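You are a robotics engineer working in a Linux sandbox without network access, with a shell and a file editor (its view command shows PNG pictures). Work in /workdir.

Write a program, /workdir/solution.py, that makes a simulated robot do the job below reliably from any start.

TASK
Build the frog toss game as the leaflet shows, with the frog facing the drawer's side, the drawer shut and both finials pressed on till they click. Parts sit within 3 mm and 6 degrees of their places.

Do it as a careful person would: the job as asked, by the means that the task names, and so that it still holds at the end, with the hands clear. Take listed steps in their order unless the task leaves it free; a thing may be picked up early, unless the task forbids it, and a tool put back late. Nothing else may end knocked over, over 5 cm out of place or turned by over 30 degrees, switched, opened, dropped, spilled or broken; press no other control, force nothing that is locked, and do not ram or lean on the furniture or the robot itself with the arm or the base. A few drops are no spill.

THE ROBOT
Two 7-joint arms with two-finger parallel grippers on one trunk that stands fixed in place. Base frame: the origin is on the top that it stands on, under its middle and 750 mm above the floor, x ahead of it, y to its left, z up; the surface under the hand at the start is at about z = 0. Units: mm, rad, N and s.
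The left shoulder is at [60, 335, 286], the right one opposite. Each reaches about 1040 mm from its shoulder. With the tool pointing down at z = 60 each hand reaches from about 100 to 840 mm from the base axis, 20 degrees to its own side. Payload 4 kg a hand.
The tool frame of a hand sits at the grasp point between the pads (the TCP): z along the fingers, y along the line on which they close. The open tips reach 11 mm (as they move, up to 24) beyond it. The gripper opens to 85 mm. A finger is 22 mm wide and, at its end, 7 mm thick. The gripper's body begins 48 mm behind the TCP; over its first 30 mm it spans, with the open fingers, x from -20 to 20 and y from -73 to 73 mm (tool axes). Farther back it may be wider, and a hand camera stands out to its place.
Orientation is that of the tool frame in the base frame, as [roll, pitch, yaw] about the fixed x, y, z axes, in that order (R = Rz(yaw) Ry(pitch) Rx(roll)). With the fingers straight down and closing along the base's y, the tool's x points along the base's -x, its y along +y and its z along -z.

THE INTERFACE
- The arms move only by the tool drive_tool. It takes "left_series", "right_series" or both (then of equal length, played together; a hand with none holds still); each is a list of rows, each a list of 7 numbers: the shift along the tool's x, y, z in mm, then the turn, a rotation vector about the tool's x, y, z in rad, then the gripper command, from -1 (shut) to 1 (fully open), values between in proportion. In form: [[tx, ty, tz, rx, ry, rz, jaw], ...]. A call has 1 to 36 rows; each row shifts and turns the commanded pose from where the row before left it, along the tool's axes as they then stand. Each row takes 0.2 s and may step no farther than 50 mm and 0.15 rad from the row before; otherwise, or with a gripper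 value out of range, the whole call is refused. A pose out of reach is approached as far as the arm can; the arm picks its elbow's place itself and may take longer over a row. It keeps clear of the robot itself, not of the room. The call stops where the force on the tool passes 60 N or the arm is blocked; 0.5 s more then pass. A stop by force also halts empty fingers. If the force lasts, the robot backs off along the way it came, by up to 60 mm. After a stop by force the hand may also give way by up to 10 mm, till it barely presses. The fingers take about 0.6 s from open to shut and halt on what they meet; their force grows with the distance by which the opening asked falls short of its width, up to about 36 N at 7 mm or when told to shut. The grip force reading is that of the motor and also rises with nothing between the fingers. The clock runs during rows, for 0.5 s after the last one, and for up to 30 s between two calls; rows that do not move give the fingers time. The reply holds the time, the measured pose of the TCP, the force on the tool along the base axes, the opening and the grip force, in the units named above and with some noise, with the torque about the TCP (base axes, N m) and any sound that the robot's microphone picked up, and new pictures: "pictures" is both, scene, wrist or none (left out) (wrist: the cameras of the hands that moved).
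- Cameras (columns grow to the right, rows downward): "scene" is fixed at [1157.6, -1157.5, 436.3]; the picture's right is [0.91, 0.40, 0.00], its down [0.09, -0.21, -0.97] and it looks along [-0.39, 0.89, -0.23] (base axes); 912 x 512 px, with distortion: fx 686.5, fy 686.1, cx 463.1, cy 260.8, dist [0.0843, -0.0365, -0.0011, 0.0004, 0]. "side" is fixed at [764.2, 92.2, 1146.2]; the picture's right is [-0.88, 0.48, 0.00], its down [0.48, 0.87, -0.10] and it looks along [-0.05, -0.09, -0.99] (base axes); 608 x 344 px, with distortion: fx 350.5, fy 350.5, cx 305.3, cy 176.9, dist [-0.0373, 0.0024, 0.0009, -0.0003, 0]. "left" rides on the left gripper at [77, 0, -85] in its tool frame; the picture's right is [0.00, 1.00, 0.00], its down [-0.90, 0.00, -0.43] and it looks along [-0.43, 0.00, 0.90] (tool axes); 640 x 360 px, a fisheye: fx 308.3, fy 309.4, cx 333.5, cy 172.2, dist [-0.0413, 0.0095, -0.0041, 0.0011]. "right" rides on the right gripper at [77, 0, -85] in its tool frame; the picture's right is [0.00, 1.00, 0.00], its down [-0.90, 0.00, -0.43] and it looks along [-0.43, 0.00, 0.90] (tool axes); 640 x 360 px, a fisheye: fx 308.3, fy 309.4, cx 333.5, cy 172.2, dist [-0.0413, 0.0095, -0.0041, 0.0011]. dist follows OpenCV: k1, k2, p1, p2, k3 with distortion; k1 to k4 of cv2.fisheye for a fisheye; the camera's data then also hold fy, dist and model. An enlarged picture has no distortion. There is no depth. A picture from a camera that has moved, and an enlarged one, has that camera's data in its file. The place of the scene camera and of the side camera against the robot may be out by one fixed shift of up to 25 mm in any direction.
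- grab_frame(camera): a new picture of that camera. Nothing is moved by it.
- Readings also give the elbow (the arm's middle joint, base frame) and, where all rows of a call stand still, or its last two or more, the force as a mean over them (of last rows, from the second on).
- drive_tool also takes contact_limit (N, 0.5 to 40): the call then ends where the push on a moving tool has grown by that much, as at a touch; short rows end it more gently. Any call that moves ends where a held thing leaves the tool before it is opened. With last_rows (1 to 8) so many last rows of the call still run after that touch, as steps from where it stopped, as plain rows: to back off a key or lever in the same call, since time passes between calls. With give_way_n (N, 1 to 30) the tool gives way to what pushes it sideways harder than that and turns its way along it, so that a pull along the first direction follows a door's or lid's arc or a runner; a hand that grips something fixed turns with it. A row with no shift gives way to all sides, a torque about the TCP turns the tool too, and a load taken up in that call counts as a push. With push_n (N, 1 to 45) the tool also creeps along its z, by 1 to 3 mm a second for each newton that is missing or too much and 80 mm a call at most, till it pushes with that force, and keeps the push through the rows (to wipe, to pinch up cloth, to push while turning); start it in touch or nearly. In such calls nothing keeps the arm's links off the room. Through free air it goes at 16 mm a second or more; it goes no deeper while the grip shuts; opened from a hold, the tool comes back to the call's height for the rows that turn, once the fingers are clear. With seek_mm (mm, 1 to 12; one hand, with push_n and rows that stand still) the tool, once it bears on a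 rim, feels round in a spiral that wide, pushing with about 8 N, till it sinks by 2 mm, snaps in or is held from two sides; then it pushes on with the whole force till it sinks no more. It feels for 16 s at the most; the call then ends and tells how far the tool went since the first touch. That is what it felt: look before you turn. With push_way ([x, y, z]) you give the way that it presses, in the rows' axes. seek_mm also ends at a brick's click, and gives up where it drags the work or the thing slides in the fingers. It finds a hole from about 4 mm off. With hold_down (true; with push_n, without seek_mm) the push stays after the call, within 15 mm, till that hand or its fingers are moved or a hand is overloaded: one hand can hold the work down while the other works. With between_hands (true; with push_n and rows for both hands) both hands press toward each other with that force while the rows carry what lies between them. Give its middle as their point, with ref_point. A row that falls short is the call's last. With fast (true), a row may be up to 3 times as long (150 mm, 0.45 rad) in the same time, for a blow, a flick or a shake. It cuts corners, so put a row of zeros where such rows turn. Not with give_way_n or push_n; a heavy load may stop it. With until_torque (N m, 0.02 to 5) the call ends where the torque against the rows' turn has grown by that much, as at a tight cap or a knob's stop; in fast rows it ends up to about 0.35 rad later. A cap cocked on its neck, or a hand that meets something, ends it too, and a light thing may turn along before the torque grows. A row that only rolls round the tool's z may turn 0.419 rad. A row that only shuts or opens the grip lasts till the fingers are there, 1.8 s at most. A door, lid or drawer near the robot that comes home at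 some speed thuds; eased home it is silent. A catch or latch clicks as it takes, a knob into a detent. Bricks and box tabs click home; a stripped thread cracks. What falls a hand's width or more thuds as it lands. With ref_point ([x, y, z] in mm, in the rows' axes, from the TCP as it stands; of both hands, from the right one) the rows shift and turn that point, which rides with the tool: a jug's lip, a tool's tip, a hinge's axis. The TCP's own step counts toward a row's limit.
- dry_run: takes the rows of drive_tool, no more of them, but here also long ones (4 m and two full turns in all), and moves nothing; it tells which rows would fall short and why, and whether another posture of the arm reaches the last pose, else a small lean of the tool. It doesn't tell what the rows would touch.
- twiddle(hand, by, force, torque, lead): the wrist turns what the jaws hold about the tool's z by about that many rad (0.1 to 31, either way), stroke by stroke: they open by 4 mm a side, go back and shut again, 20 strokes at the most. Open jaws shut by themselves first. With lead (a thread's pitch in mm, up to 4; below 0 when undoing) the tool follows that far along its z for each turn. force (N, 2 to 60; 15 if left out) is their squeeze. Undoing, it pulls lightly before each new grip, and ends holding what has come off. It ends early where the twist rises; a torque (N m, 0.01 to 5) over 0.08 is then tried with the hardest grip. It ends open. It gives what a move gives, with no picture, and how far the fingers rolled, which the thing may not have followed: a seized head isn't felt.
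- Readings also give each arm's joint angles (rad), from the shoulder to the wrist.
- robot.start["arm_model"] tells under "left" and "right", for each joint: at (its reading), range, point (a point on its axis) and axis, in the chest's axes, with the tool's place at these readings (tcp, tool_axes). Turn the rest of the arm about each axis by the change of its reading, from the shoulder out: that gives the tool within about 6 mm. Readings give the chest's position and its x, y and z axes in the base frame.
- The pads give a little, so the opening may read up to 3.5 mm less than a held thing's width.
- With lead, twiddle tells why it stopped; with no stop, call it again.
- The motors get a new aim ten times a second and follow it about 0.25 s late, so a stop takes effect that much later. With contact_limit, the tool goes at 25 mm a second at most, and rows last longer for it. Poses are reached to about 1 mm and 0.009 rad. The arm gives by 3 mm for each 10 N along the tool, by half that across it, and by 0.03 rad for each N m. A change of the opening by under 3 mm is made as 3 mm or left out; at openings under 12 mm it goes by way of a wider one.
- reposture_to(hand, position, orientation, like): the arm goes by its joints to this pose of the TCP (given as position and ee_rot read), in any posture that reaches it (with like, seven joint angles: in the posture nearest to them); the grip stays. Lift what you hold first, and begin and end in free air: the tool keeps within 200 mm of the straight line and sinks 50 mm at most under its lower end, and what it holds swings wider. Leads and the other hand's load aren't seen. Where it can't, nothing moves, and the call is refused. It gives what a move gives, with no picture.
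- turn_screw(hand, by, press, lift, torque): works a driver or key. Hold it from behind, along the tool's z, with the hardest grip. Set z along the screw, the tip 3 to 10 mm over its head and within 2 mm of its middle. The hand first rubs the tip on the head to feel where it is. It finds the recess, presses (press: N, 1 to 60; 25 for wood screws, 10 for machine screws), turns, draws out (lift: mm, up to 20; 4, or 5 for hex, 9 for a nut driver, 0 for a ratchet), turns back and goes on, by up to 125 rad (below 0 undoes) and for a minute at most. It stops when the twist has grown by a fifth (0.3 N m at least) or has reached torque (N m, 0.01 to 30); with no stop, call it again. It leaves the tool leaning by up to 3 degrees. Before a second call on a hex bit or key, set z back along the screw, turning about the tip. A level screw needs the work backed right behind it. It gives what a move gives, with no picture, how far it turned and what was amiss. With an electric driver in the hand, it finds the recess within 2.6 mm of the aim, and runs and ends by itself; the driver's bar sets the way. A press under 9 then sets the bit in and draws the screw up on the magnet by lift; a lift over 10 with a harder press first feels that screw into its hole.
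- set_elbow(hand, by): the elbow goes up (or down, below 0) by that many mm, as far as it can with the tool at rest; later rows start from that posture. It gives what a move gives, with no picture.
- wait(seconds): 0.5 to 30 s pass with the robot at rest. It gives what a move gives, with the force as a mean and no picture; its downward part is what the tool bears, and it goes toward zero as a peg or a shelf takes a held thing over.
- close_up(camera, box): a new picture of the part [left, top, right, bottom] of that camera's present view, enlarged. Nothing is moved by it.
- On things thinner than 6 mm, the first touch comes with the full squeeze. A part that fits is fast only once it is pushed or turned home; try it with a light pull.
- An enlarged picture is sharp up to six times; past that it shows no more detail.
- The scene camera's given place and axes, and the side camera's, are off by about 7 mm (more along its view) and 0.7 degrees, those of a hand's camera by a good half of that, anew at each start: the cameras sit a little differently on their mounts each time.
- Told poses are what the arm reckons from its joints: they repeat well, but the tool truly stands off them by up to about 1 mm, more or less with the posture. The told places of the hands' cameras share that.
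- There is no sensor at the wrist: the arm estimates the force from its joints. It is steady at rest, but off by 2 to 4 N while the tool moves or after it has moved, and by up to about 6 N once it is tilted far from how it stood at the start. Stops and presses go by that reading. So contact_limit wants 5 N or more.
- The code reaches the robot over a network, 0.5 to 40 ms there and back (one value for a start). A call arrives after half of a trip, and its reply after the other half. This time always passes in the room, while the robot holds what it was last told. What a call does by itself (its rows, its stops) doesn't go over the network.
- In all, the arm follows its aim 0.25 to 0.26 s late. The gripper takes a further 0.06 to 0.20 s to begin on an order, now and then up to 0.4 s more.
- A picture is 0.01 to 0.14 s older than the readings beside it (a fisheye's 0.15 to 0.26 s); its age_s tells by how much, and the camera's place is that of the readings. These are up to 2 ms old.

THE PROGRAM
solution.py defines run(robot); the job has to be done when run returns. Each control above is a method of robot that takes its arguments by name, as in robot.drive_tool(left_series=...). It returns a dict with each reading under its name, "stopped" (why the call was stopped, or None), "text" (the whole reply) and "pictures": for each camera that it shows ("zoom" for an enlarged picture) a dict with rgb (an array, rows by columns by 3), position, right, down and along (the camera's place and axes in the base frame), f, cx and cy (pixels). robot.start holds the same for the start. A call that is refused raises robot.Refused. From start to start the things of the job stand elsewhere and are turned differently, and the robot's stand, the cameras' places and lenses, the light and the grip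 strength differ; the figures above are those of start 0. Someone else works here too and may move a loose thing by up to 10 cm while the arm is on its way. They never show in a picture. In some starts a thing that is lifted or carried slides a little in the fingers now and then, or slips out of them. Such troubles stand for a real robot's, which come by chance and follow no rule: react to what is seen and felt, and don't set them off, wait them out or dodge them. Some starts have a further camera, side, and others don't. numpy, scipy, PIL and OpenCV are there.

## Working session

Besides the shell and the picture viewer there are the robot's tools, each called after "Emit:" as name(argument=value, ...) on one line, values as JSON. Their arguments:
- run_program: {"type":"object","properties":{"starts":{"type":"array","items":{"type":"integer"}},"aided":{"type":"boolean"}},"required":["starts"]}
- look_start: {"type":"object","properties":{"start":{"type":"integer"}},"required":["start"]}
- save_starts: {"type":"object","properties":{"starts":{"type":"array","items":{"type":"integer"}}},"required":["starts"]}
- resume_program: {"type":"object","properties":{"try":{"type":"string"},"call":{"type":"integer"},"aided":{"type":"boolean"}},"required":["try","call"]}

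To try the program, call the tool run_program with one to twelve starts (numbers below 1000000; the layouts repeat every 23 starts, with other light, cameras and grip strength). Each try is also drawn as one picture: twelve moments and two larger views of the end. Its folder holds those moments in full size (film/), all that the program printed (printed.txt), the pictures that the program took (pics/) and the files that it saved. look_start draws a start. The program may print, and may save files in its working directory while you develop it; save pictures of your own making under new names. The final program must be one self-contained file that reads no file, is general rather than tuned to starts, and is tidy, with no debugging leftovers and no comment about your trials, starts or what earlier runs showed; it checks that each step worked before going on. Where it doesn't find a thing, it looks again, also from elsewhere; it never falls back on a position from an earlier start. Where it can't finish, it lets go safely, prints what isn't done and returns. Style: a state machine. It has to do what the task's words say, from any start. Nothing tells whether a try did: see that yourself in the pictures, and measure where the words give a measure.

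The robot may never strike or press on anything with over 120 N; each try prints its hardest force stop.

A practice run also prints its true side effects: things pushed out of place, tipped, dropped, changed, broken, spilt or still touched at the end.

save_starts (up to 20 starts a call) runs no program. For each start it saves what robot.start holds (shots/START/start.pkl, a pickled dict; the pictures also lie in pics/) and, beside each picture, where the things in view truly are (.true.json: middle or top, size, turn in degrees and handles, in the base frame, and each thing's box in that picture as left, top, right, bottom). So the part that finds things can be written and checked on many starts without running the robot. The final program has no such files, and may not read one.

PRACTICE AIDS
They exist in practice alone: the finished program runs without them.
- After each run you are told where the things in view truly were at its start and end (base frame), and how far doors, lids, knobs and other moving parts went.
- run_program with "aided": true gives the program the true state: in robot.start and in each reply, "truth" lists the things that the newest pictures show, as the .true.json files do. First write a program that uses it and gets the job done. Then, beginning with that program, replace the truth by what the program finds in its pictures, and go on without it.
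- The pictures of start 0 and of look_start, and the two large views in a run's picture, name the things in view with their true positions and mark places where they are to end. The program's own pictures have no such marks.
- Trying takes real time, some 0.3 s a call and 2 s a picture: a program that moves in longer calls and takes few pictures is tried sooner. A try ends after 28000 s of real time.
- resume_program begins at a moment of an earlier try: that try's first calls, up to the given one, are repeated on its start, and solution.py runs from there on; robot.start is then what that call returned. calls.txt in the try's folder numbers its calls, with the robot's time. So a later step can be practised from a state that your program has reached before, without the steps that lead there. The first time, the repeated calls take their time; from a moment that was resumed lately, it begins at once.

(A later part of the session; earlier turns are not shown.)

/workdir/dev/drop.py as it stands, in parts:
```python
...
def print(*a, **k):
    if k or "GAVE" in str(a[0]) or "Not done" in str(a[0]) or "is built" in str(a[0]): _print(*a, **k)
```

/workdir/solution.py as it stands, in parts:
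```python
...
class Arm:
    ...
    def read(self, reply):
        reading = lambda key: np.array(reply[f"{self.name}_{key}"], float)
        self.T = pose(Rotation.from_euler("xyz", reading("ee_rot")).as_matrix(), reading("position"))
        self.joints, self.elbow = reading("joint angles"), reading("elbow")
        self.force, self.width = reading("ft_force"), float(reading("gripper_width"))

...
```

```bash
cd /workdir; cat src/40_robot.py | sed '/# dev$/d' | sed -n '75,300p'
```

```text
def posture(side, T, swivel=-12.0):
    """For tool poses (..., 4, 4): joint angles with the elbow up, the elbow's place, and the
    margin in rad that the joints have left. The upper arm has to lean forward, or the shoulder may turn over."""
    R, shoulder = T[..., :3, :3], shoulder_of(side)
    line = wrist_of(T) - shoulder
    reach, ahead = np.linalg.norm(line, axis=-1), unit(line)
    up = unit(EZ - ahead * ahead[..., 2:])
    bulge = np.cos(np.radians(swivel)) * up + side * np.sin(np.radians(swivel)) * np.cross(up, ahead)
    foot = np.minimum((UPPER_ARM ** 2 - FOREARM ** 2 + reach ** 2) / (2 * reach), UPPER_ARM)[..., None]
    upper = foot * ahead + np.sqrt(UPPER_ARM ** 2 - foot ** 2) * bulge
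    fore, hinge = unit(line - upper), np.cross(bulge, ahead)
    wrist = np.stack([np.cross(hinge, fore), hinge, fore], -2) @ (R * [-1, -1, 1])
    level = unit(np.cross(EZ, upper))
    q = np.stack([-side * np.arctan2(upper[..., 1], upper[..., 0]), np.arccos(upper[..., 2] / UPPER_ARM),
                  side * np.arctan2((np.cross(level, hinge) * unit(upper)).sum(-1), (level * hinge).sum(-1)),
                  np.arccos(np.clip((unit(upper) * fore).sum(-1), -1, 1)),
                  side * np.arctan2(wrist[..., 1, 2], wrist[..., 0, 2]), np.arccos(np.clip(wrist[..., 2, 2], -1, 1)),
                  side * np.arctan2(wrist[..., 2, 1], -wrist[..., 2, 0])], -1)
    forward = np.arccos(ahead[..., 2]) - np.arccos(foot[..., 0] / UPPER_ARM)
    margin = np.min([(722 - reach) / 100, 2.45 - q[..., 3], 2.4 - np.abs(q[..., 4]), q[..., 5] - 0.2, 1.98 - q[..., 5],
                     2.9 - np.abs(q[..., 6]), (upper[..., 2] - 20) / 100, forward - 0.13], axis=0)
    return q, shoulder + upper, margin


def sweep(A, B, shares, whole_turns=0):
    """Tool poses on the straight way from A to B; the tool may roll the long way round."""
    lean = aligning(A[:3, 2], B[:3, 2])
    left = (lean @ A)[:3, :3].T @ B[:3, :3]
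    roll = np.arctan2(left[1, 0], left[0, 0]) + 2 * np.pi * whole_turns
    shares = np.asarray(shares, float)[:, None]
    poses = np.tile(np.eye(4), (len(shares), 1, 1))
    poses[:, :3, :3] = (Rotation.from_rotvec(shares * rotvec(lean)).as_matrix() @ A[:3, :3]
                        @ Rotation.from_rotvec(shares * roll * EZ).as_matrix())
    poses[:, :3, 3] = A[:3, 3] + shares * (B[:3, 3] - A[:3, 3])
    return poses


class Leg:
    """A straight stretch of the tool's way."""

    def __init__(self, A, B, whole_turns=0):
        self.A, self.B, self.whole_turns = A, B, whole_turns
        self.mm = np.linalg.norm(B[:3, 3] - A[:3, 3])
        steps = self.at(np.linspace(0, 1, 9))
        self.degrees = 8 * max(apart(steps[k], steps[k + 1])[1] for k in (0, 4, 7))
        self.rows = max(self.mm / ROW_MM, self.degrees / ROW_DEGREES)

    def at(self, shares):
        return sweep(self.A, self.B, shares, self.whole_turns)

    def samples(self, mm, degrees):
        return self.at(np.linspace(0, 1, int(max(self.mm / mm, self.degrees / degrees)) + 2))

    def steps(self, speed=1.0):
        """The poses at the ends of its rows, slow at both ends."""
        for count in itertools.count(1):
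            k = np.arange(count)
            pace = np.minimum(1, np.minimum(k + 0.8, count - k - 0.4) / 1.7)
            if pace.sum() * speed >= self.rows:
                return list(self.at(np.cumsum(pace) / pace.sum()))


class Arm:
    """One arm: what it was told, what it reads, its camera, and what it holds."""

    def __init__(self, robot, name, side):
        self.robot, self.name, self.side = robot, name, side
        self.read(robot.start)
        self.aim, self.opening = self.T, OPEN
        picture = robot.start["pictures"][name]
        self.lens, self.camera = Lens(picture), inv(self.T) @ told_pose(picture)
        self.mount = Joint(np.eye(4), 4.0, 0.5)
        self.load = self.grip = self.held_width = self.stopped = None
        self.clicked = False

    def read(self, reply):
        reading = lambda key: np.array(reply[f"{self.name}_{key}"], float)
        self.T = pose(Rotation.from_euler("xyz", reading("ee_rot")).as_matrix(), reading("position"))
        self.joints, self.elbow = reading("joint angles"), reading("elbow")
        self.force, self.width = reading("ft_force"), float(reading("gripper_width"))

    @property
    def gripper(self):
        return gripper(int(round(np.clip(self.width, 0, OPEN))))

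    @property
    def eye(self):
        """The camera's pose in the tool's frame."""
        return self.camera @ self.mount.T

    def rows(self, poses):
        jaw, rows = float(np.clip(2 * self.opening / OPEN - 1, -1, 1)), []
        for A, B in zip([self.aim] + poses, poses):
            step = inv(A) @ B
            rows.append([*map(float, step[:3, 3]), *map(float, rotvec(step)), jaw])
        return rows

    def arrived(self, reply, poses):
        """Takes in the reply to rows that were to lead through these poses."""
        self.read(reply)
        mm, degrees = apart(poses[-1], self.T)
        lost = reply["stopped"] or mm > 12 or degrees > 4
        self.aim = self.T if lost else poses[-1]
        if self.load:
            self.load.T = self.T @ self.grip
        return not lost

    def follow(self, poses, **options):
        """Leads the tool through the poses; tells whether it got to the end."""
        for k in range(0, len(poses), 36):
            some = poses[k:k + 36]
            reply = self.robot.drive_tool(**{f"{self.name}_series": self.rows(some)}, **options)
            self.clicked |= "snap" in reply["text"] or "click" in reply["text"]
            self.stopped = reply["stopped"]
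            if not self.arrived(reply, some):
                return False
        return True

    def can_follow(self, legs):
        """Asks the robot whether its joints allow this way."""
        poses = [T for leg in legs for T in leg.steps()]
        if not poses:
            return True
        reply = self.robot.dry_run(**{f"{self.name}_series": self.rows(poses[::-(len(poses) // 36 + 1)][::-1])})
        return "short" not in reply["text"]

    def straight(self, goal, speed=1.0, rest=0, **options):
        return self.follow(Leg(self.aim, goal).steps(speed) + [goal] * rest, **options)

    def creep(self, goal, row_mm, limit, rest=0):
        """Goes straight to the goal in short rows, but stops where it meets a push of this many N."""
        return self.follow(list(Leg(self.aim, goal).samples(row_mm, row_mm / 2)[1:]) + [goal] * rest, contact_limit=limit)

    def corrected(self, goal):
        """A goal straight ahead, shifted against the way in which the tool now stands aside from its line."""
        ahead, error = unit(goal[:3, 3] - self.aim[:3, 3]), self.T[:3, 3] - self.aim[:3, 3]
        return moved(goal, -0.7 * np.clip(error - ahead * (error @ ahead), -1.2, 1.2))

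    def press(self, force):
        """Pushes straight down with this many N for two seconds."""
        self.follow([self.aim] * 10, push_n=force, push_way=list(map(float, -self.T[2, :3])))
        self.aim = self.T

    def resettle(self):
        """At rest in free air: lets what the arm reads correct the reckoning of what it was told."""
        mm, degrees = apart(self.aim, self.T)
        self.aim = between(self.aim, self.T, 0.8 if mm > 1.2 or degrees > 0.5 else 0.2)

    def elbows(self, poses):
        """Where the elbow will be at each of the poses: the arm moves its joints as little as it can, so it swivels."""
        swivels, joints, places = np.arange(-90, 70, 0.1)[:, None], self.joints, []
        for T in poses:
            choices, elbows, _ = posture(self.side, np.broadcast_to(T, (len(swivels), 4, 4)), swivels)
            best = np.argmin((((choices - joints + np.pi) % (2 * np.pi) - np.pi) ** 2).sum(1))
            joints = choices[best]
            places.append(elbows[best])
        return places

    def raise_elbow(self):
        sunk = posture(self.side, self.T, 0)[1][2] - self.elbow[2]
        if sunk > 10:
            self.read(self.robot.set_elbow(hand=self.name, by=float(sunk)))

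    def twisted(self, T):
        """Whether the shoulder has turned over, or a joint is wound round otherwise than the pose T needs."""
        return self.joints[1] < -0.05 or np.abs(self.joints - posture(self.side, T)[0])[3:].max() > 2.5

    def reposture(self, T):
        """Goes to a pose by its joints, into the posture with the elbow up."""
        self.read(self.robot.reposture_to(hand=self.name, position=list(T[:3, 3]), like=list(posture(self.side, T)[0]),
                                          orientation=list(Rotation.from_matrix(T[:3, :3]).as_euler("xyz"))))
        self.aim = self.T

    def set_opening(self, width):
        self.opening = width
        return self.follow([self.aim])

    def shut_on(self, width):
        """Shuts the fingers in small steps, so that they don't jerk a thing of this width. Their tips advance as they
        shut, so they go only as far as the hardest grip needs; the next move tells them to shut."""
        steps = [*np.arange(min(self.opening, width + 10) - 3.2, max(width - 4, 0), -3.2), max(width - 13, 0)]
        self.opening = 0
        reply = self.robot.drive_tool(**{f"{self.name}_series": [[0] * 6 + [float(2 * w / OPEN - 1)] for w in steps]})
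        self.arrived(reply, [self.aim])

    def let_go(self, opening):
        """Opens the fingers and draws them back."""
        self.load = None
        self.set_opening(opening)
        self.creep(self.aim @ shift(z=-25), 5.0, 15)
        self.straight(self.aim @ shift(z=25 - STANDOFF), rest=2)
        self.resettle()

    def view(self, picture, wobble=None, others=()):
        """A view from this hand's camera; the wobble stands for what the arm doesn't know of its pose."""
        tool = self.T
        wobble = wobble or Joint(np.eye(4), 0.5, 0.06)
        view = View(picture, [tool, wobble, self.camera, self.mount],
                    [Body(self.gripper.seen_from_own_camera, tool)] + [Body(a.gripper.shape, a.T) for a in others])
        view.arm, view.tool, view.wobble = self, tool, wobble
        return view

    def zoom(self, point, size):
        """An enlarged picture of about this many mm round a point, or None if that is out of view."""
        local = apply(inv(self.T @ self.eye), point)
        middle = self.lens.project(local)
        half = np.clip(self.lens.f[0] * np.arctan(size / 2 / np.linalg.norm(local)), 53, self.lens.size[1] / 2 - 1)
        rim = np.array([66, 0])     # the fisheye's corners can't be enlarged
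        if not self.lens.inside(middle, rim - half / 2):
            return None
        middle = np.clip(middle, rim + half, self.lens.size - rim - half)
        frame = [int(round(v)) for v in (*(middle - half), *(middle + half))]
        picture = self.robot.close_up(camera=self.name, box=frame)["pictures"]["zoom"]
        return picture
```

```bash
cd /workdir
cat > dev/final.sh <<'E'
#!/bin/bash
cd /workdir; cat src/*.py | sed '/# dev$/d' > solution.py; python3 -m py_compile solution.py
E
chmod +x dev/final.sh; dev/final.sh; wc solution.py
cat > dev/unused.py <<'E'
import ast, re, collections, sys
src = open('/workdir/solution.py').read(); tree = ast.parse(src)
words = collections.Counter(re.findall(r'[A-Za-z_]\w*', re.sub(r'#.*', '', src)))
loads = collections.Counter()
for n in ast.walk(tree):
    if isinstance(n, ast.Name) and isinstance(n.ctx, ast.Load): loads[n.id] += 1
    if isinstance(n, ast.Attribute) and isinstance(n.ctx, ast.Load): loads[n.attr] += 1
for n in ast.walk(tree):
    if isinstance(n, (ast.FunctionDef, ast.ClassDef)) and not loads[n.name] and not n.name.startswith('__'): print('unused def', n.name, n.lineno)
    if isinstance(n, ast.Attribute) and isinstance(n.ctx, ast.Store) and not loads[n.attr]: print('unused attr', n.attr, n.lineno)
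    if isinstance(n, (ast.Import, ast.ImportFrom)):
        for a in n.names:
            if not loads[a.asname or a.name]: print('unused import', a.name)
for n in tree.body:
    if isinstance(n, ast.Assign):
        for t in ast.walk(n):
            if isinstance(t, ast.Name) and isinstance(t.ctx, ast.Store) and not loads[t.id]: print('unused global', t.id, t.lineno)
glob = set(dir(__builtins__))
for n in tree.body:
    if isinstance(n, (ast.FunctionDef, ast.ClassDef)): glob.add(n.name)
    elif isinstance(n, (ast.Import, ast.ImportFrom)): glob |= {a.asname or a.name for a in n.names}
    else: glob |= {t.id for t in ast.walk(n) if isinstance(t, ast.Name) and isinstance(t.ctx, ast.Store)}
def funcs(body):
    for n in body:
        if isinstance(n, ast.FunctionDef): yield n
        elif isinstance(n, ast.ClassDef): yield from funcs(n.body)
for f in funcs(tree.body):
    st = {t.id for t in ast.walk(f) if isinstance(t, ast.Name) and isinstance(t.ctx, ast.Store)}
    args = {a.arg for a in ast.walk(f) if isinstance(a, ast.arg)}
    inner = {g.name for g in ast.walk(f) if isinstance(g, ast.FunctionDef)} | {h.name for h in ast.walk(f) if isinstance(h, ast.ExceptHandler)}
    ld = {t.id for t in ast.walk(f) if isinstance(t, ast.Name) and isinstance(t.ctx, ast.Load)}
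    for v in (st | args) - ld - {'_', 'self'}: print('unused local', f.name, v, f.lineno)
    for v in ld - st - args - inner - glob: print('UNDEFINED', f.name, v)
print('longest line', max(map(len, src.splitlines())))
E
python3 dev/unused.py; grep -n -i "log(\|snap(\|show(\|checkpoint\|spy\|truth\|trial\|start [0-9]\|open(\|print(" solution.py | cut -c1-170
```

```text
  2884  19293 153445 solution.py
unused local locate_fixtures share 2161
unused local calibrate shares 2184
longest line 146
440:    reddish, bluish, light = np.log((r + 8) / (g + 8)), np.log((b + 8) / (g + 8)), np.maximum(np.maximum(r, g), b)
1046:    trials = [settle(views, name, [T], (10 if board else 4, 15), bodies, (12, 7) * board + (3.5, 2), most=90) for T in guesses]
1047:    best = [body for body, _ in sorted(trials, key=lambda trial: -trial[1])[:3]]
2324:        print(f"{step.name}: {trouble}")
2548:        def trial(slip, reaches, handicap=0.05, **options):
2552:        results = [trial(np.eye(4), (3, 1.5, 1), 0)]
2554:            likely = sorted(slips(arm, before[:3, 3]), key=lambda slip: -trial(slip, (5, 2.5), most=60)[0])
2555:            results += [trial(slip, (5, 2.5, 1.5, 1)) for slip in likely[:4]]
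2880:        print("Not done: " + ", ".join(undone) if undone else "The game is built.")
```

```bash
cd /workdir; cat src/00_head.py src/70_scene.py src/50_space.py | sed '/# dev$/d'
```

```text
"""Builds the frog toss game with two arms and their hand cameras."""

import contextlib
import functools
import itertools

import cv2
import numpy as np
from scipy import ndimage
from scipy.spatial import ConvexHull
from scipy.spatial.transform import Rotation

GREEN, BROWN, BRASS, WOOD, RED, WHITE, BLUE, WALNUT, DARK, UNKNOWN = range(10)


# --------------------------------------------------------------------------------------
# The scene: what is known of the things, and the moving and looking that keep it up to date
# --------------------------------------------------------------------------------------

# Places of the left hand (x, y, z, heading); the right hand's are their mirror images
READY, PARKED = (420, 300, 390, 25), (450, 480, 340, 140)
SURVEY = ((340, 450, 385, 35), (590, 450, 360, 35), (540, 190, 365, 90), (560, 220, 365, 165), (430, 430, 385, 250))
MARGINS = (22, 9, 3)    # a hand that has to get somewhere keeps the first of these that it can
SAG = 24.0              # a carried part gets this much more room below it


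class Setback(Exception):
    """Something didn't go as planned."""


def novelty(views, point):
    """Rates lines of sight by how much they differ from those of earlier views."""
    earlier = np.array([unit(point - view.T[:3, 3]) for view in views]).reshape(-1, 3)
    return lambda sights: np.degrees(np.arccos((sights @ earlier.T).max(1, initial=0.57).clip(max=1))) / 7


class Scene:
    """The two arms and the things on the table."""

    def __init__(self, robot):
        self.robot, self.arms = robot, [Arm(robot, "left", 1), Arm(robot, "right", -1)]
        self.table = self.cabinet = self.drawer = None
        self.fixtures, self.loose, self.lumps = [], [], []
        self.built = {}     # the parts that are built in, each with a joint for its pose in the cabinet's frame

    @property
    def things(self):
        return ([self.cabinet] if self.cabinet else []) + list(self.built) + self.fixtures + self.loose

    @property
    def obstacles(self):
        return self.things + [lump.body for lump in self.lumps]

    @property
    def scenery(self):
        return ([self.table] if self.table else []) + self.things

    def missing(self, name):
        return KINDS[name][1] - sum(part.name == name for part in self.things)

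    def build_in(self, part, T):
        self.loose.remove(part)
        self.built[part] = Joint(inv(self.cabinet.T) @ T, *PLAY.get(part.name, (0.3, 0.4)))

    def take_out(self, part):
        del self.built[part]
        self.loose.append(part)

    def other(self, arm):
        return self.arms[arm is self.arms[0]]

    # ---- moving ----

    def space(self, arm, also=(), sag=0.0):
        return Space(arm, self.other(arm), self.obstacles + list(also), sag)

    def way(self, arm, goal):
        """The legs of a way with as much room as can be had, or None."""
        legs = self.space(arm, sag=SAG).route(goal, MARGINS[:2]) if arm.load else None
        return self.space(arm).route(goal, MARGINS) if legs is None else legs

    def travel(self, arm, legs):
        """Follows the legs. The elbow is raised wherever it would sink too low, also on a stroke from their end."""
        poses = [T for leg in legs for T in leg.steps()] + [legs[-1].B] * 2 if legs else []
        while poses:
            count = max(self.space(arm).elbow_room(poses + [poses[-1] @ shift(z=STANDOFF)]), 3)
            if not arm.follow(poses[:count]):
                raise Setback(f"the {arm.name} arm was stopped on its way: {arm.stopped}")
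            if count <= len(poses):
                arm.raise_elbow()
            poses = poses[count:]
        arm.resettle()

    def go(self, arm, goal):
        """Takes a hand to a pose by a clear way; the other hand makes room if it has to."""
        self.untwist(arm)
        other = self.other(arm)
        crowded = np.linalg.norm(other.T[:2, 3] - goal[:2, 3]) < 260 and not other.load
        legs = None if crowded else self.space(arm, sag=SAG).route(goal)
        for making_room in (other, arm, other):
            if legs is None:
                self.park(making_room)
                legs = self.way(arm, goal)
        if legs is None:
            raise Setback(f"the {arm.name} hand has no clear way")
        self.travel(arm, legs)

    def park(self, arm):
        self.travel(arm, self.way(arm, overhead(arm.side, *PARKED)))

    def untwist(self, arm):
        """A twisted arm goes up into free air and takes its usual posture."""
        if arm.twisted(arm.T):
            parked = overhead(arm.side, *PARKED)
            self.travel(arm, self.space(arm).route(parked) or self.space(arm).route(pose(arm.aim[:3, :3], parked[:3, 3]), MARGINS))
            if arm.T[2, 3] > PARKED[2] - 10:
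                arm.reposture(parked)

    def get_ready(self):
        """Takes both hands up over the table, with the elbows raised."""
        for arm in sorted(self.arms, key=lambda arm: -arm.T[2, 3]):
            ready = overhead(arm.side, *READY)
            if self.cabinet:
                self.go(arm, ready)
            else:
                arm.straight(pose(arm.aim[:3, :3], ready[:3, 3]) if arm.twisted(ready) else ready, rest=2)
            if arm.twisted(ready) or arm.joints[1] < 0:
                arm.reposture(ready)

    # ---- looking ----

    def view(self, arm, point=None, size=None, wobble=None):
        """A view from where the hand is: enlarged round a point, or all of it. None if the point is out of view."""
        picture = arm.zoom(point, size) if size else self.robot.grab_frame(camera=arm.name)["pictures"][arm.name]
        return picture and arm.view(picture, wobble, [self.other(arm)])

    def find_vantage(self, arm, points, hidden_by, worth, distances, elevations, also=()):
        """The legs of a way to where the hand's camera sees the points well, or None."""
        self.untwist(arm)
        space = self.space(arm, also)
        poses, sights, seconds = space.vantages(points.mean(0), distances, elevations)
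        costs, best, least, shares, failures = seconds - worth(sights), None, np.inf, {}, 0
        for k in np.argsort(costs)[:900]:
            if costs[k] >= least - 0.5 or failures > 8:
                break
            eye = tuple(np.rint((poses[k] @ arm.camera)[:3, 3]))
            if eye not in shares:
                shares[eye] = space.seen_share(poses[k], points, hidden_by)
            cost = costs[k] + 14 * max(0.9 - shares[eye], 0)
            if shares[eye] > 0.3 and cost < least - 0.5 and space.clear(poses[k], 25):
                legs = space.route(poses[k])
                failures += legs is None
                if legs is not None:
                    best, least = legs, cost
        return best

    def look_round(self, point, size, count, views=(), body=None, distances=(230, 290), elevations=(42, 55, 70), arms=None):
        """Adds to some views of a point till there are so many, each from another side."""
        hidden_by = [b for b in self.things if b is not body]
        views, hidden_by = list(views), hidden_by + [lump.body for lump in self.lumps if lump.body.shape.clearance(point[None])[0] > 12]
        for arm in arms or sorted(self.arms, key=lambda arm: (arm.load is not None, -arm.side * point[1])):
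            if len(views) < count and np.linalg.norm(self.other(arm).T[:2, 3] - point[:2]) < 330:
                self.park(self.other(arm))
            while len(views) < count:
                legs = self.find_vantage(arm, point + corners(9, 9, 6), hidden_by, novelty(views, point), distances, elevations)
                self.travel(arm, legs)
                view = legs is not None and self.view(arm, point, size)
                if not view:
                    break
                views.append(view)
        return views

    def overview(self):
        """Views of the whole table, taken by both hands at once."""
        self.get_ready()
        views = []
        for stop in SURVEY:
            ways = [self.space(arm).leg(arm.aim, overhead(arm.side, *stop)).steps() for arm in self.arms]
            ways = [way + [way[-1]] * (max(map(len, ways)) + 3 - len(way)) for way in ways]
            reply = self.robot.drive_tool(pictures="wrist", **{f"{arm.name}_series": arm.rows(way)
                                                               for arm, way in zip(self.arms, ways)})
            if not all([arm.arrived(reply, way) for arm, way in zip(self.arms, ways)]):
                raise Setback("an arm was stopped while it looked over the table")
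            views += [arm.view(reply["pictures"][arm.name], None, [self.other(arm)]) for arm in self.arms]
        return views

    def measure(self, views, reaches, targets=(), joints=(), spreads=((2, 2, 0.1), (0.01, 0.01, 1)), **options):
        """Fits the cabinet with all that is built in, and further targets. Gives each body's share of edges found."""
        base = Joint(self.cabinet.T, *spreads)
        targets = [*targets, (self.cabinet, [base])] + [(part, [base, seat]) for part, seat in self.built.items()]
        joints = [*joints, base, *self.built.values(), *{view.wobble: None for view in views}]
        shares = fit(views, targets, joints, self.scenery, reaches, **options)
        return {body: share for (body, _), share in zip(targets, shares)}

    # ---- finding ----

    def survey(self):
        """Looks over the table and finds all that it can."""
        views, first = self.overview(), not self.table
        self.lumps = []
        self.locate_cabinet(views)
        if first:
            self.table = find_table(top_view([Backdrop(view, [self.cabinet]) for view in views], GREEN, 0))
        self.locate_drawer(views)
        self.locate_fixtures(views)
        self.suppose_in_holders()
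        if first:
            self.calibrate(views)
        self.confirm_parts(views, list(self.loose))
        self.locate_drawer(views)
        self.find_parts(views, np.array([150, -750, 2]), np.array([950, 750, 75]))

    def locate_cabinet(self, views):
        if self.cabinet and self.measure(views, (8, 4, 2), spreads=FLAT)[self.cabinet] > 0.55:
            return
        cabinet, share = find_cabinet(views)
        if share < 0.4:
            raise Setback("the cabinet wasn't found")
        self.cabinet = self.cabinet or cabinet
        self.cabinet.T = cabinet.T
        self.measure(views, (3, 2), spreads=FLAT)

    def look_for_cabinet(self, arm):
        views = self.look_round(apply(self.cabinet.T, (0, 0, DECK)), None, 3, (), self.cabinet, (300, 360), (50, 65), [arm])
        if not views:
            raise Setback("the cabinet can't be looked at")
        self.locate_cabinet(views)

    def locate_drawer(self, views):
        if self.missing("drawer") > 0:
            drawer, share = find_drawer(views, [Backdrop(view, self.things) for view in views], self.scenery)
            if share < 0.6 and self.drawer:
                drawer, share = find_fallen_drawer(views, self.drawer.T, self.scenery)
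            if share > (0.6 if self.drawer else 0.5):
                self.drawer = drawer
                self.loose.append(drawer)

    def locate_fixtures(self, views):
        """Finds the trays and the leaflet, unless they are where they were."""
        if self.fixtures and all(settle(views, b.name, [b.T], (0.1, 0.02), [other for other in self.scenery if other is not b], (2,))[1] > 0.4
                                 for b in self.fixtures):
            return
        self.fixtures = []
        backdrops = [Backdrop(view, self.things) for view in views]
        green = bare_table(backdrops, self.table)
        for name in HOLDERS:
            tray, share = find_tray(views, backdrops, name, green, self.scenery)
            self.fixtures.append(tray)
        backdrops = [Backdrop(view, self.things) for view in views]
        self.fixtures.append(find_leaflet(views, backdrops, bare_table(backdrops, self.table), self.scenery)[0])

    def suppose_in_holders(self):
        """Large parts are looked for in their holders first."""
        self.loose += [part for name in KINDS if name not in SMALL_PARTS and self.missing(name) > 0 for part in self.in_holders(name)
                       if all(np.linalg.norm(part.middle - other.middle) > 25 for other in self.loose)]

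    def in_holders(self, name):
        return [Body(SHAPES[name], tray.T @ T, name) for tray in self.fixtures
                for kind, T in HOLDERS.get(tray.name, ()) if kind == name]

    def calibrate(self, views):
        """Works out how the cameras sit on their mounts, from close views of the cabinet as well."""
        point = apply(self.cabinet.T, (0, 0, DECK))
        for arm in self.arms:
            views = views + self.look_round(point, 330, 2, (), self.cabinet, (330,), (50, 65), [arm])
        trays = [(tray, [Joint(tray.T, *FLAT)]) for tray in self.fixtures if tray.name in HOLDERS]
        wood_tray, (joint,) = trays[-1]
        held = [(part, [joint, inv(wood_tray.T) @ part.T]) for part in self.loose if KINDS[part.name][0] in (RED, WHITE)]
        joints = [chain[0] for _, chain in trays] + [arm.mount for arm in self.arms]
        shares = self.measure(views, (3, 2), trays + held, joints, FLAT, most=100)
        for arm in self.arms:
            arm.mount.spread /= 50
            arm.mount.reset(arm.mount.T)

    def confirm_parts(self, views, parts):
        """Forgets those of some loose parts that the views don't show where they are thought to be."""
        for part in parts:
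            others = [body for body in self.scenery if body is not part]
            found, share = settle(views, part.name, spins(part), (1.5, 2), others, (3, 2))
            if share < (0.45 if KINDS[part.name][0] in (WHITE, WOOD) else 0.6):
                self.loose.remove(part)
            elif part.name not in SMALL_PARTS:
                part.T = found.T

    def wanted(self, colour):
        return [name for name, kind in KINDS.items() if kind[0] == colour and self.missing(name) > 0]

    def lumps_in(self, views, colours, low, high):
        backdrops = [Backdrop(view, self.scenery) for view in views]
        return [lump for colour in colours for lump in find_lumps(backdrops, colour, self.things, self.table, low, high)]

    def find_parts(self, views, low, high):
        """Finds the missing parts that lie within a box. What it can't make out stays an obstacle."""
        waiting = self.lumps_in(views, [colour for colour in (BRASS, RED, WHITE) if self.wanted(colour)], low, high)
        self.lumps = [lump for lump in self.lumps if ((lump.middle < low) | (lump.middle > high)).any()] + waiting
        for _ in range(16):
            waiting = [lump for lump in waiting if self.wanted(lump.colour)]
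            if not waiting:
                break
            lump = max(waiting, key=lambda lump: (lump.colour, len(lump.points)))
            waiting.remove(lump)
            close = self.identify(lump, views)
            if close:
                rest = self.lumps_in(close + views, [lump.colour], lump.points.min(0) - 4, lump.points.max(0) + 5)
                self.lumps = [other for other in self.lumps if other is not lump and not other.belongs_to(self.loose[-1])] + rest
                waiting = [other for other in waiting + rest if other in self.lumps]
        self.lumps = [lump for lump in self.lumps if self.wanted(lump.colour)]

    def identify(self, lump, wide):
        """Looks at a lump till it knows a part in it. Gives the close views if it does."""
        views = []
        for count in (3, 5):
            views = self.look_round(lump.middle, max(130, lump.size + 45), count, views, lump.body)
            hull = Hull(lump, views + wide, self.scenery)
            for name in self.wanted(lump.colour) if len(views) > 1 else ():
                guesses = hull.poses(name, 10) + [part.T for part in self.in_holders(name)
                                                  if np.linalg.norm(part.middle - lump.middle) < 25]
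                guesses += poses_in_plane(lump, name, 40) if lump.colour == WHITE and count > 3 else []
                part, share = recognise(views, name, guesses, self.scenery) if guesses else (None, 0)
                if share > good_fit(name, views) and (count > 3 or np.ptp(np.sort(spin_scores(views, part, self.scenery))[2:]) > 0.6):
                    self.loose.append(part)
                    return views
            if not hull.filled.any():
                break
        return None

    def search(self, point):
        """Looks for the missing parts round a point. What fell there may have knocked others over."""
        point = np.r_[point[:2], 30]
        views = self.look_round(point + 50 * EZ, None, 5, (), self.cabinet, (260, 330), (50, 62, 75))
        self.confirm_parts(views, [part for part in self.loose if np.abs(part.middle - point).max() < 140])
        self.locate_drawer(views)
        self.find_parts(views, point - (170, 170, 28), point + (170, 170, 110))

    def look_again(self, part, guesses=()):
        """Looks where a part should be. Tells whether it is there; if not, it is forgotten."""
        views = self.look_round(part.middle, 2 * part.shape.radius + 70, 3, (), part)
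        self.loose.remove(part)
        near = settle(views, part.name, [part.T], (6, 20), self.scenery, (9, 6))[0].T
        found, share = recognise(views, part.name, [near, *spins(part), *guesses], self.scenery)
        if share > (good_fit(part.name, views) if part.name in SMALL_PARTS else 0.55):
            part.T = found.T
            self.loose.append(part)
        return part in self.loose


# --------------------------------------------------------------------------------------
# Free space: clear ways for a hand, and places from which its camera sees a thing
# --------------------------------------------------------------------------------------

def spheres_at(points, radius=0.0):
    return np.c_[points, np.full(len(points), float(radius))]


def spread(poses, spheres):
    """The spheres (x, y, z, radius) of a frame at each of its poses, in one list."""
    poses = np.asarray(poses).reshape(-1, 4, 4)
    centres = np.einsum("kij,nj->kni", poses[:, :3, :3], spheres[:, :3]) + poses[:, None, :3, 3]
    return np.c_[centres.reshape(-1, 3), np.tile(spheres[:, 3], len(poses))]


def gaps(spheres, bodies, enough, table=True):
    """How far each sphere is from the bodies and the table, up to enough."""
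    centres, radii = spheres[:, :3], spheres[:, 3]
    result = np.minimum(centres[:, 2] - radii, enough) if table else np.full(len(spheres), float(enough))
    for body in bodies:
        local, shape = apply(inv(body.T), centres), body.shape
        near = np.flatnonzero(np.maximum(shape.low - local, local - shape.high).max(1) < radii + enough)
        if len(near):
            distance = shape.clearance(local[near], radii[near].max() + enough)
            result[near] = np.minimum(result[near], distance - radii[near])
    return result


def limb_spheres(side, elbow, T):
    """Spheres along the forearm and the upper arm. The forearm gets more room, as it swings wider with the elbow."""
    return np.vstack([spheres_at(np.linspace(wrist_of(T), elbow, 6).reshape(-1, 3), 60),
                      spheres_at(np.linspace(elbow, np.broadcast_to(shoulder_of(side), elbow.shape), 11)[1:-1].reshape(-1, 3), 26)])


class Space:
    """What one arm has to keep clear of: the table, the things on it and the other arm.
    The sag is by how much its load may slide down in the fingers on the way."""

    def __init__(self, arm, other, bodies, sag=0.0):
        self.arm = arm
        self.bodies = [b for b in bodies if b is not arm.load]
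        self.other_hand = [Body(other.gripper.shape, other.T)] + ([other.load] if other.load else [])
        self.other_limb = limb_spheres(other.side, other.elbow, other.T)
        self.spheres = arm.gripper.coarse
        if arm.load:
            grips = [moved(arm.grip, -mm * arm.T[2, :3]) for mm in {0.0, sag}]
            self.spheres = np.vstack([self.spheres, spread(grips, cover(arm.load.shape.solids, 14, 0))])
        self.least = np.minimum((-0.12, 150, 20, 30), self.leeway(arm.aim[None]) - (0.02, 4, 2, 2))

    def leeway(self, poses):
        """The margin of the joints, and the gaps from arm to arm, from arm to things and to the other hand."""
        _, elbows, slack = posture(self.arm.side, poses)
        spheres, limb = spread(poses, self.spheres), limb_spheres(self.arm.side, elbows, poses)
        large = np.vstack([spheres[spheres[:, 3] > 30], limb])
        return np.array([slack.min(), np.linalg.norm(large[:, None, :3] - self.other_limb[None, :, :3], axis=-1).min(),
                         gaps(limb, self.bodies, 25).min(), gaps(np.vstack([spheres, limb]), self.other_hand, 35, table=False).min()])

    def clear(self, poses, margins):
        """Whether the hand and its load keep these margins at these poses, and the arm can take them."""
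        poses = np.asarray(poses).reshape(-1, 4, 4)
        joints, _, slack = posture(self.arm.side, poses)
        if slack.min() < self.least[0] or np.abs(np.diff(joints[:, 4:], axis=0)).max(initial=0) > 1.0:
            return False
        wanted = np.repeat(np.broadcast_to(margins, len(poses)), len(self.spheres))
        return (gaps(spread(poses, self.spheres), self.bodies, wanted.max() + 1) >= wanted).all() and (self.leeway(poses) > self.least).all()

    def elbow_room(self, poses):
        """Through how many of the poses the arm gets before its elbow sinks too near to something."""
        side = self.arm.side
        for count, (T, elbow) in enumerate(zip(poses, self.arm.elbows(poses))):
            sunk, raised = (gaps(limb_spheres(side, place, T), self.bodies, 50).min() for place in (elbow, posture(side, T, 0)[1]))
            if sunk < raised - 4:
                return count
        return len(poses)

    def raised(self, T, height):
        """The pose at another height, as far nearer to the shoulder or farther from it as the arm needs."""
        T = moved(T, (height - T[2, 3]) * EZ)
        line = wrist_of(T) - shoulder_of(self.arm.side)
        level = np.hypot(line[0], line[1])
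        nearest = 50 + np.sqrt(max(FOREARM ** 2 - (UPPER_ARM - line[2]) ** 2, 0))
        farthest = np.sqrt(max(705 ** 2 - line[2] ** 2, 1)) - 0.5 * max(line[2] - 330, 0)
        return moved(T, (np.clip(level, nearest, farthest) - level) * unit(line * [1, 1, 0]))

    def leg(self, A, B):
        """The straight leg from A to B that keeps the wrist within its range."""
        roll = posture(self.arm.side, np.array([A, B]))[0][:, 6]
        short = Leg(A, B)
        steps = posture(self.arm.side, short.samples(60, 30))[0][:, 6]
        wraps = round((np.unwrap(steps)[-1] - roll[1]) / (2 * np.pi))
        return Leg(A, B, -self.arm.side * wraps) if wraps else short

    def route(self, goal, margins=(22,)):
        """The legs of a clear way to the goal that keeps the first of these margins that can be kept, or None."""
        start = self.arm.aim
        level = max(start[2, 3], goal[2, 3])
        ways = [[]]
        for height in level + np.array([0, 45, 90, 140, 200, 260]):
            if height < 430:
                up, over = self.raised(start, height), self.raised(goal, height)
                ways += [[over], [up], [up, over]]
        high, back = max(level, 330), start @ shift(z=-90)
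        ways += [[self.raised(start, high), overhead(self.arm.side, x, y, 360, 120), self.raised(goal, high)] for x, y in ((470, 300), (480, 60))]
        ways += [[back, self.raised(back, high), self.raised(goal, high)]]
        for margin, stops in itertools.product(margins, ways):
            stops = [start] + stops + [goal]
            legs = [self.leg(A, B) for A, B in zip(stops, stops[1:]) if max(apart(A, B)) > 0.01]
            if all(self.leg_is_clear(leg, start, goal, margin) for leg in legs) and self.arm.can_follow(legs):
                return legs
        return None

    def leg_is_clear(self, leg, start, goal, margin):
        poses = leg.samples(max(margin, 8), 9)
        from_end = np.min([np.linalg.norm(poses[:, :3, 3] - T[:3, 3], axis=1)
                           + 60 * np.linalg.norm(poses[:, :3, :3] - T[:3, :3], axis=(1, 2)) for T in (start, goal)], axis=0)
        return self.clear(poses, np.clip(0.3 * from_end - 3, -3, margin))

    def vantages(self, point, distances, elevations, near=None):
        """Tool poses whose camera looks at the point, with their lines of sight and a cost in seconds."""
        arm, near = self.arm, self.arm.aim if near is None else near
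        azimuth, elevation, distance, yaw = (g.ravel() for g in np.meshgrid(
            np.radians(np.arange(0, 360, 20)), np.radians(elevations), distances, np.arange(0, 360, 24)))
        sight = -np.c_[np.cos(azimuth) * np.cos(elevation), np.sin(azimuth) * np.cos(elevation), np.sin(elevation)]
        level = Rotation.from_euler("z", yaw + heading(near), degrees=True).as_matrix() @ DOWN[:3, :3]
        local = np.einsum("kji,kj->ki", level, sight)
        forward = np.clip(np.arctan2(-local[:, 0], local[:, 2]), *np.radians([8, 21]))
        aside = np.clip(np.arcsin(local[:, 1]), *np.radians([-32, 32]))
        usable = np.c_[-np.sin(forward) * np.cos(aside), np.sin(aside), np.cos(forward) * np.cos(aside)]
        axis = np.cross(usable, local)
        lean = np.arcsin(np.linalg.norm(axis, axis=1))
        poses = np.tile(np.eye(4), (len(sight), 1, 1))
        poses[:, :3, :3] = level @ Rotation.from_rotvec(unit(axis) * lean[:, None]).as_matrix()
        poses[:, :3, 3] = point - sight * distance[:, None] - poses[:, :3, :3] @ arm.camera[:3, 3]
        joints, _, slack = posture(arm.side, poses)
        roll = np.abs(joints[:, 6] - posture(arm.side, near)[0][6]) + np.linalg.norm(poses[:, :3, 2] - near[:3, 2], axis=1) / 2
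        seconds = np.maximum(np.linalg.norm(poses[:, :3, 3] - near[:3, 3], axis=1) / 230, roll / 0.7)
        keep = (slack > 0.05) & (lean < np.radians(48)) & ((usable * local).sum(1) > 0)
        crossing = np.maximum(60 - arm.side * wrist_of(poses)[:, 1], 0) / 60
        return poses[keep], sight[keep], (seconds + lean + crossing)[keep]

    def seen_share(self, T, points, hidden_by):
        """The share of the points that the camera sees with the tool at T."""
        origin = (T @ self.arm.camera)[:3, 3]
        distance = cast(origin, unit(points - origin), hidden_by + self.other_hand)[0]
        return np.mean(distance > np.linalg.norm(points - origin, axis=1) - 3)
```

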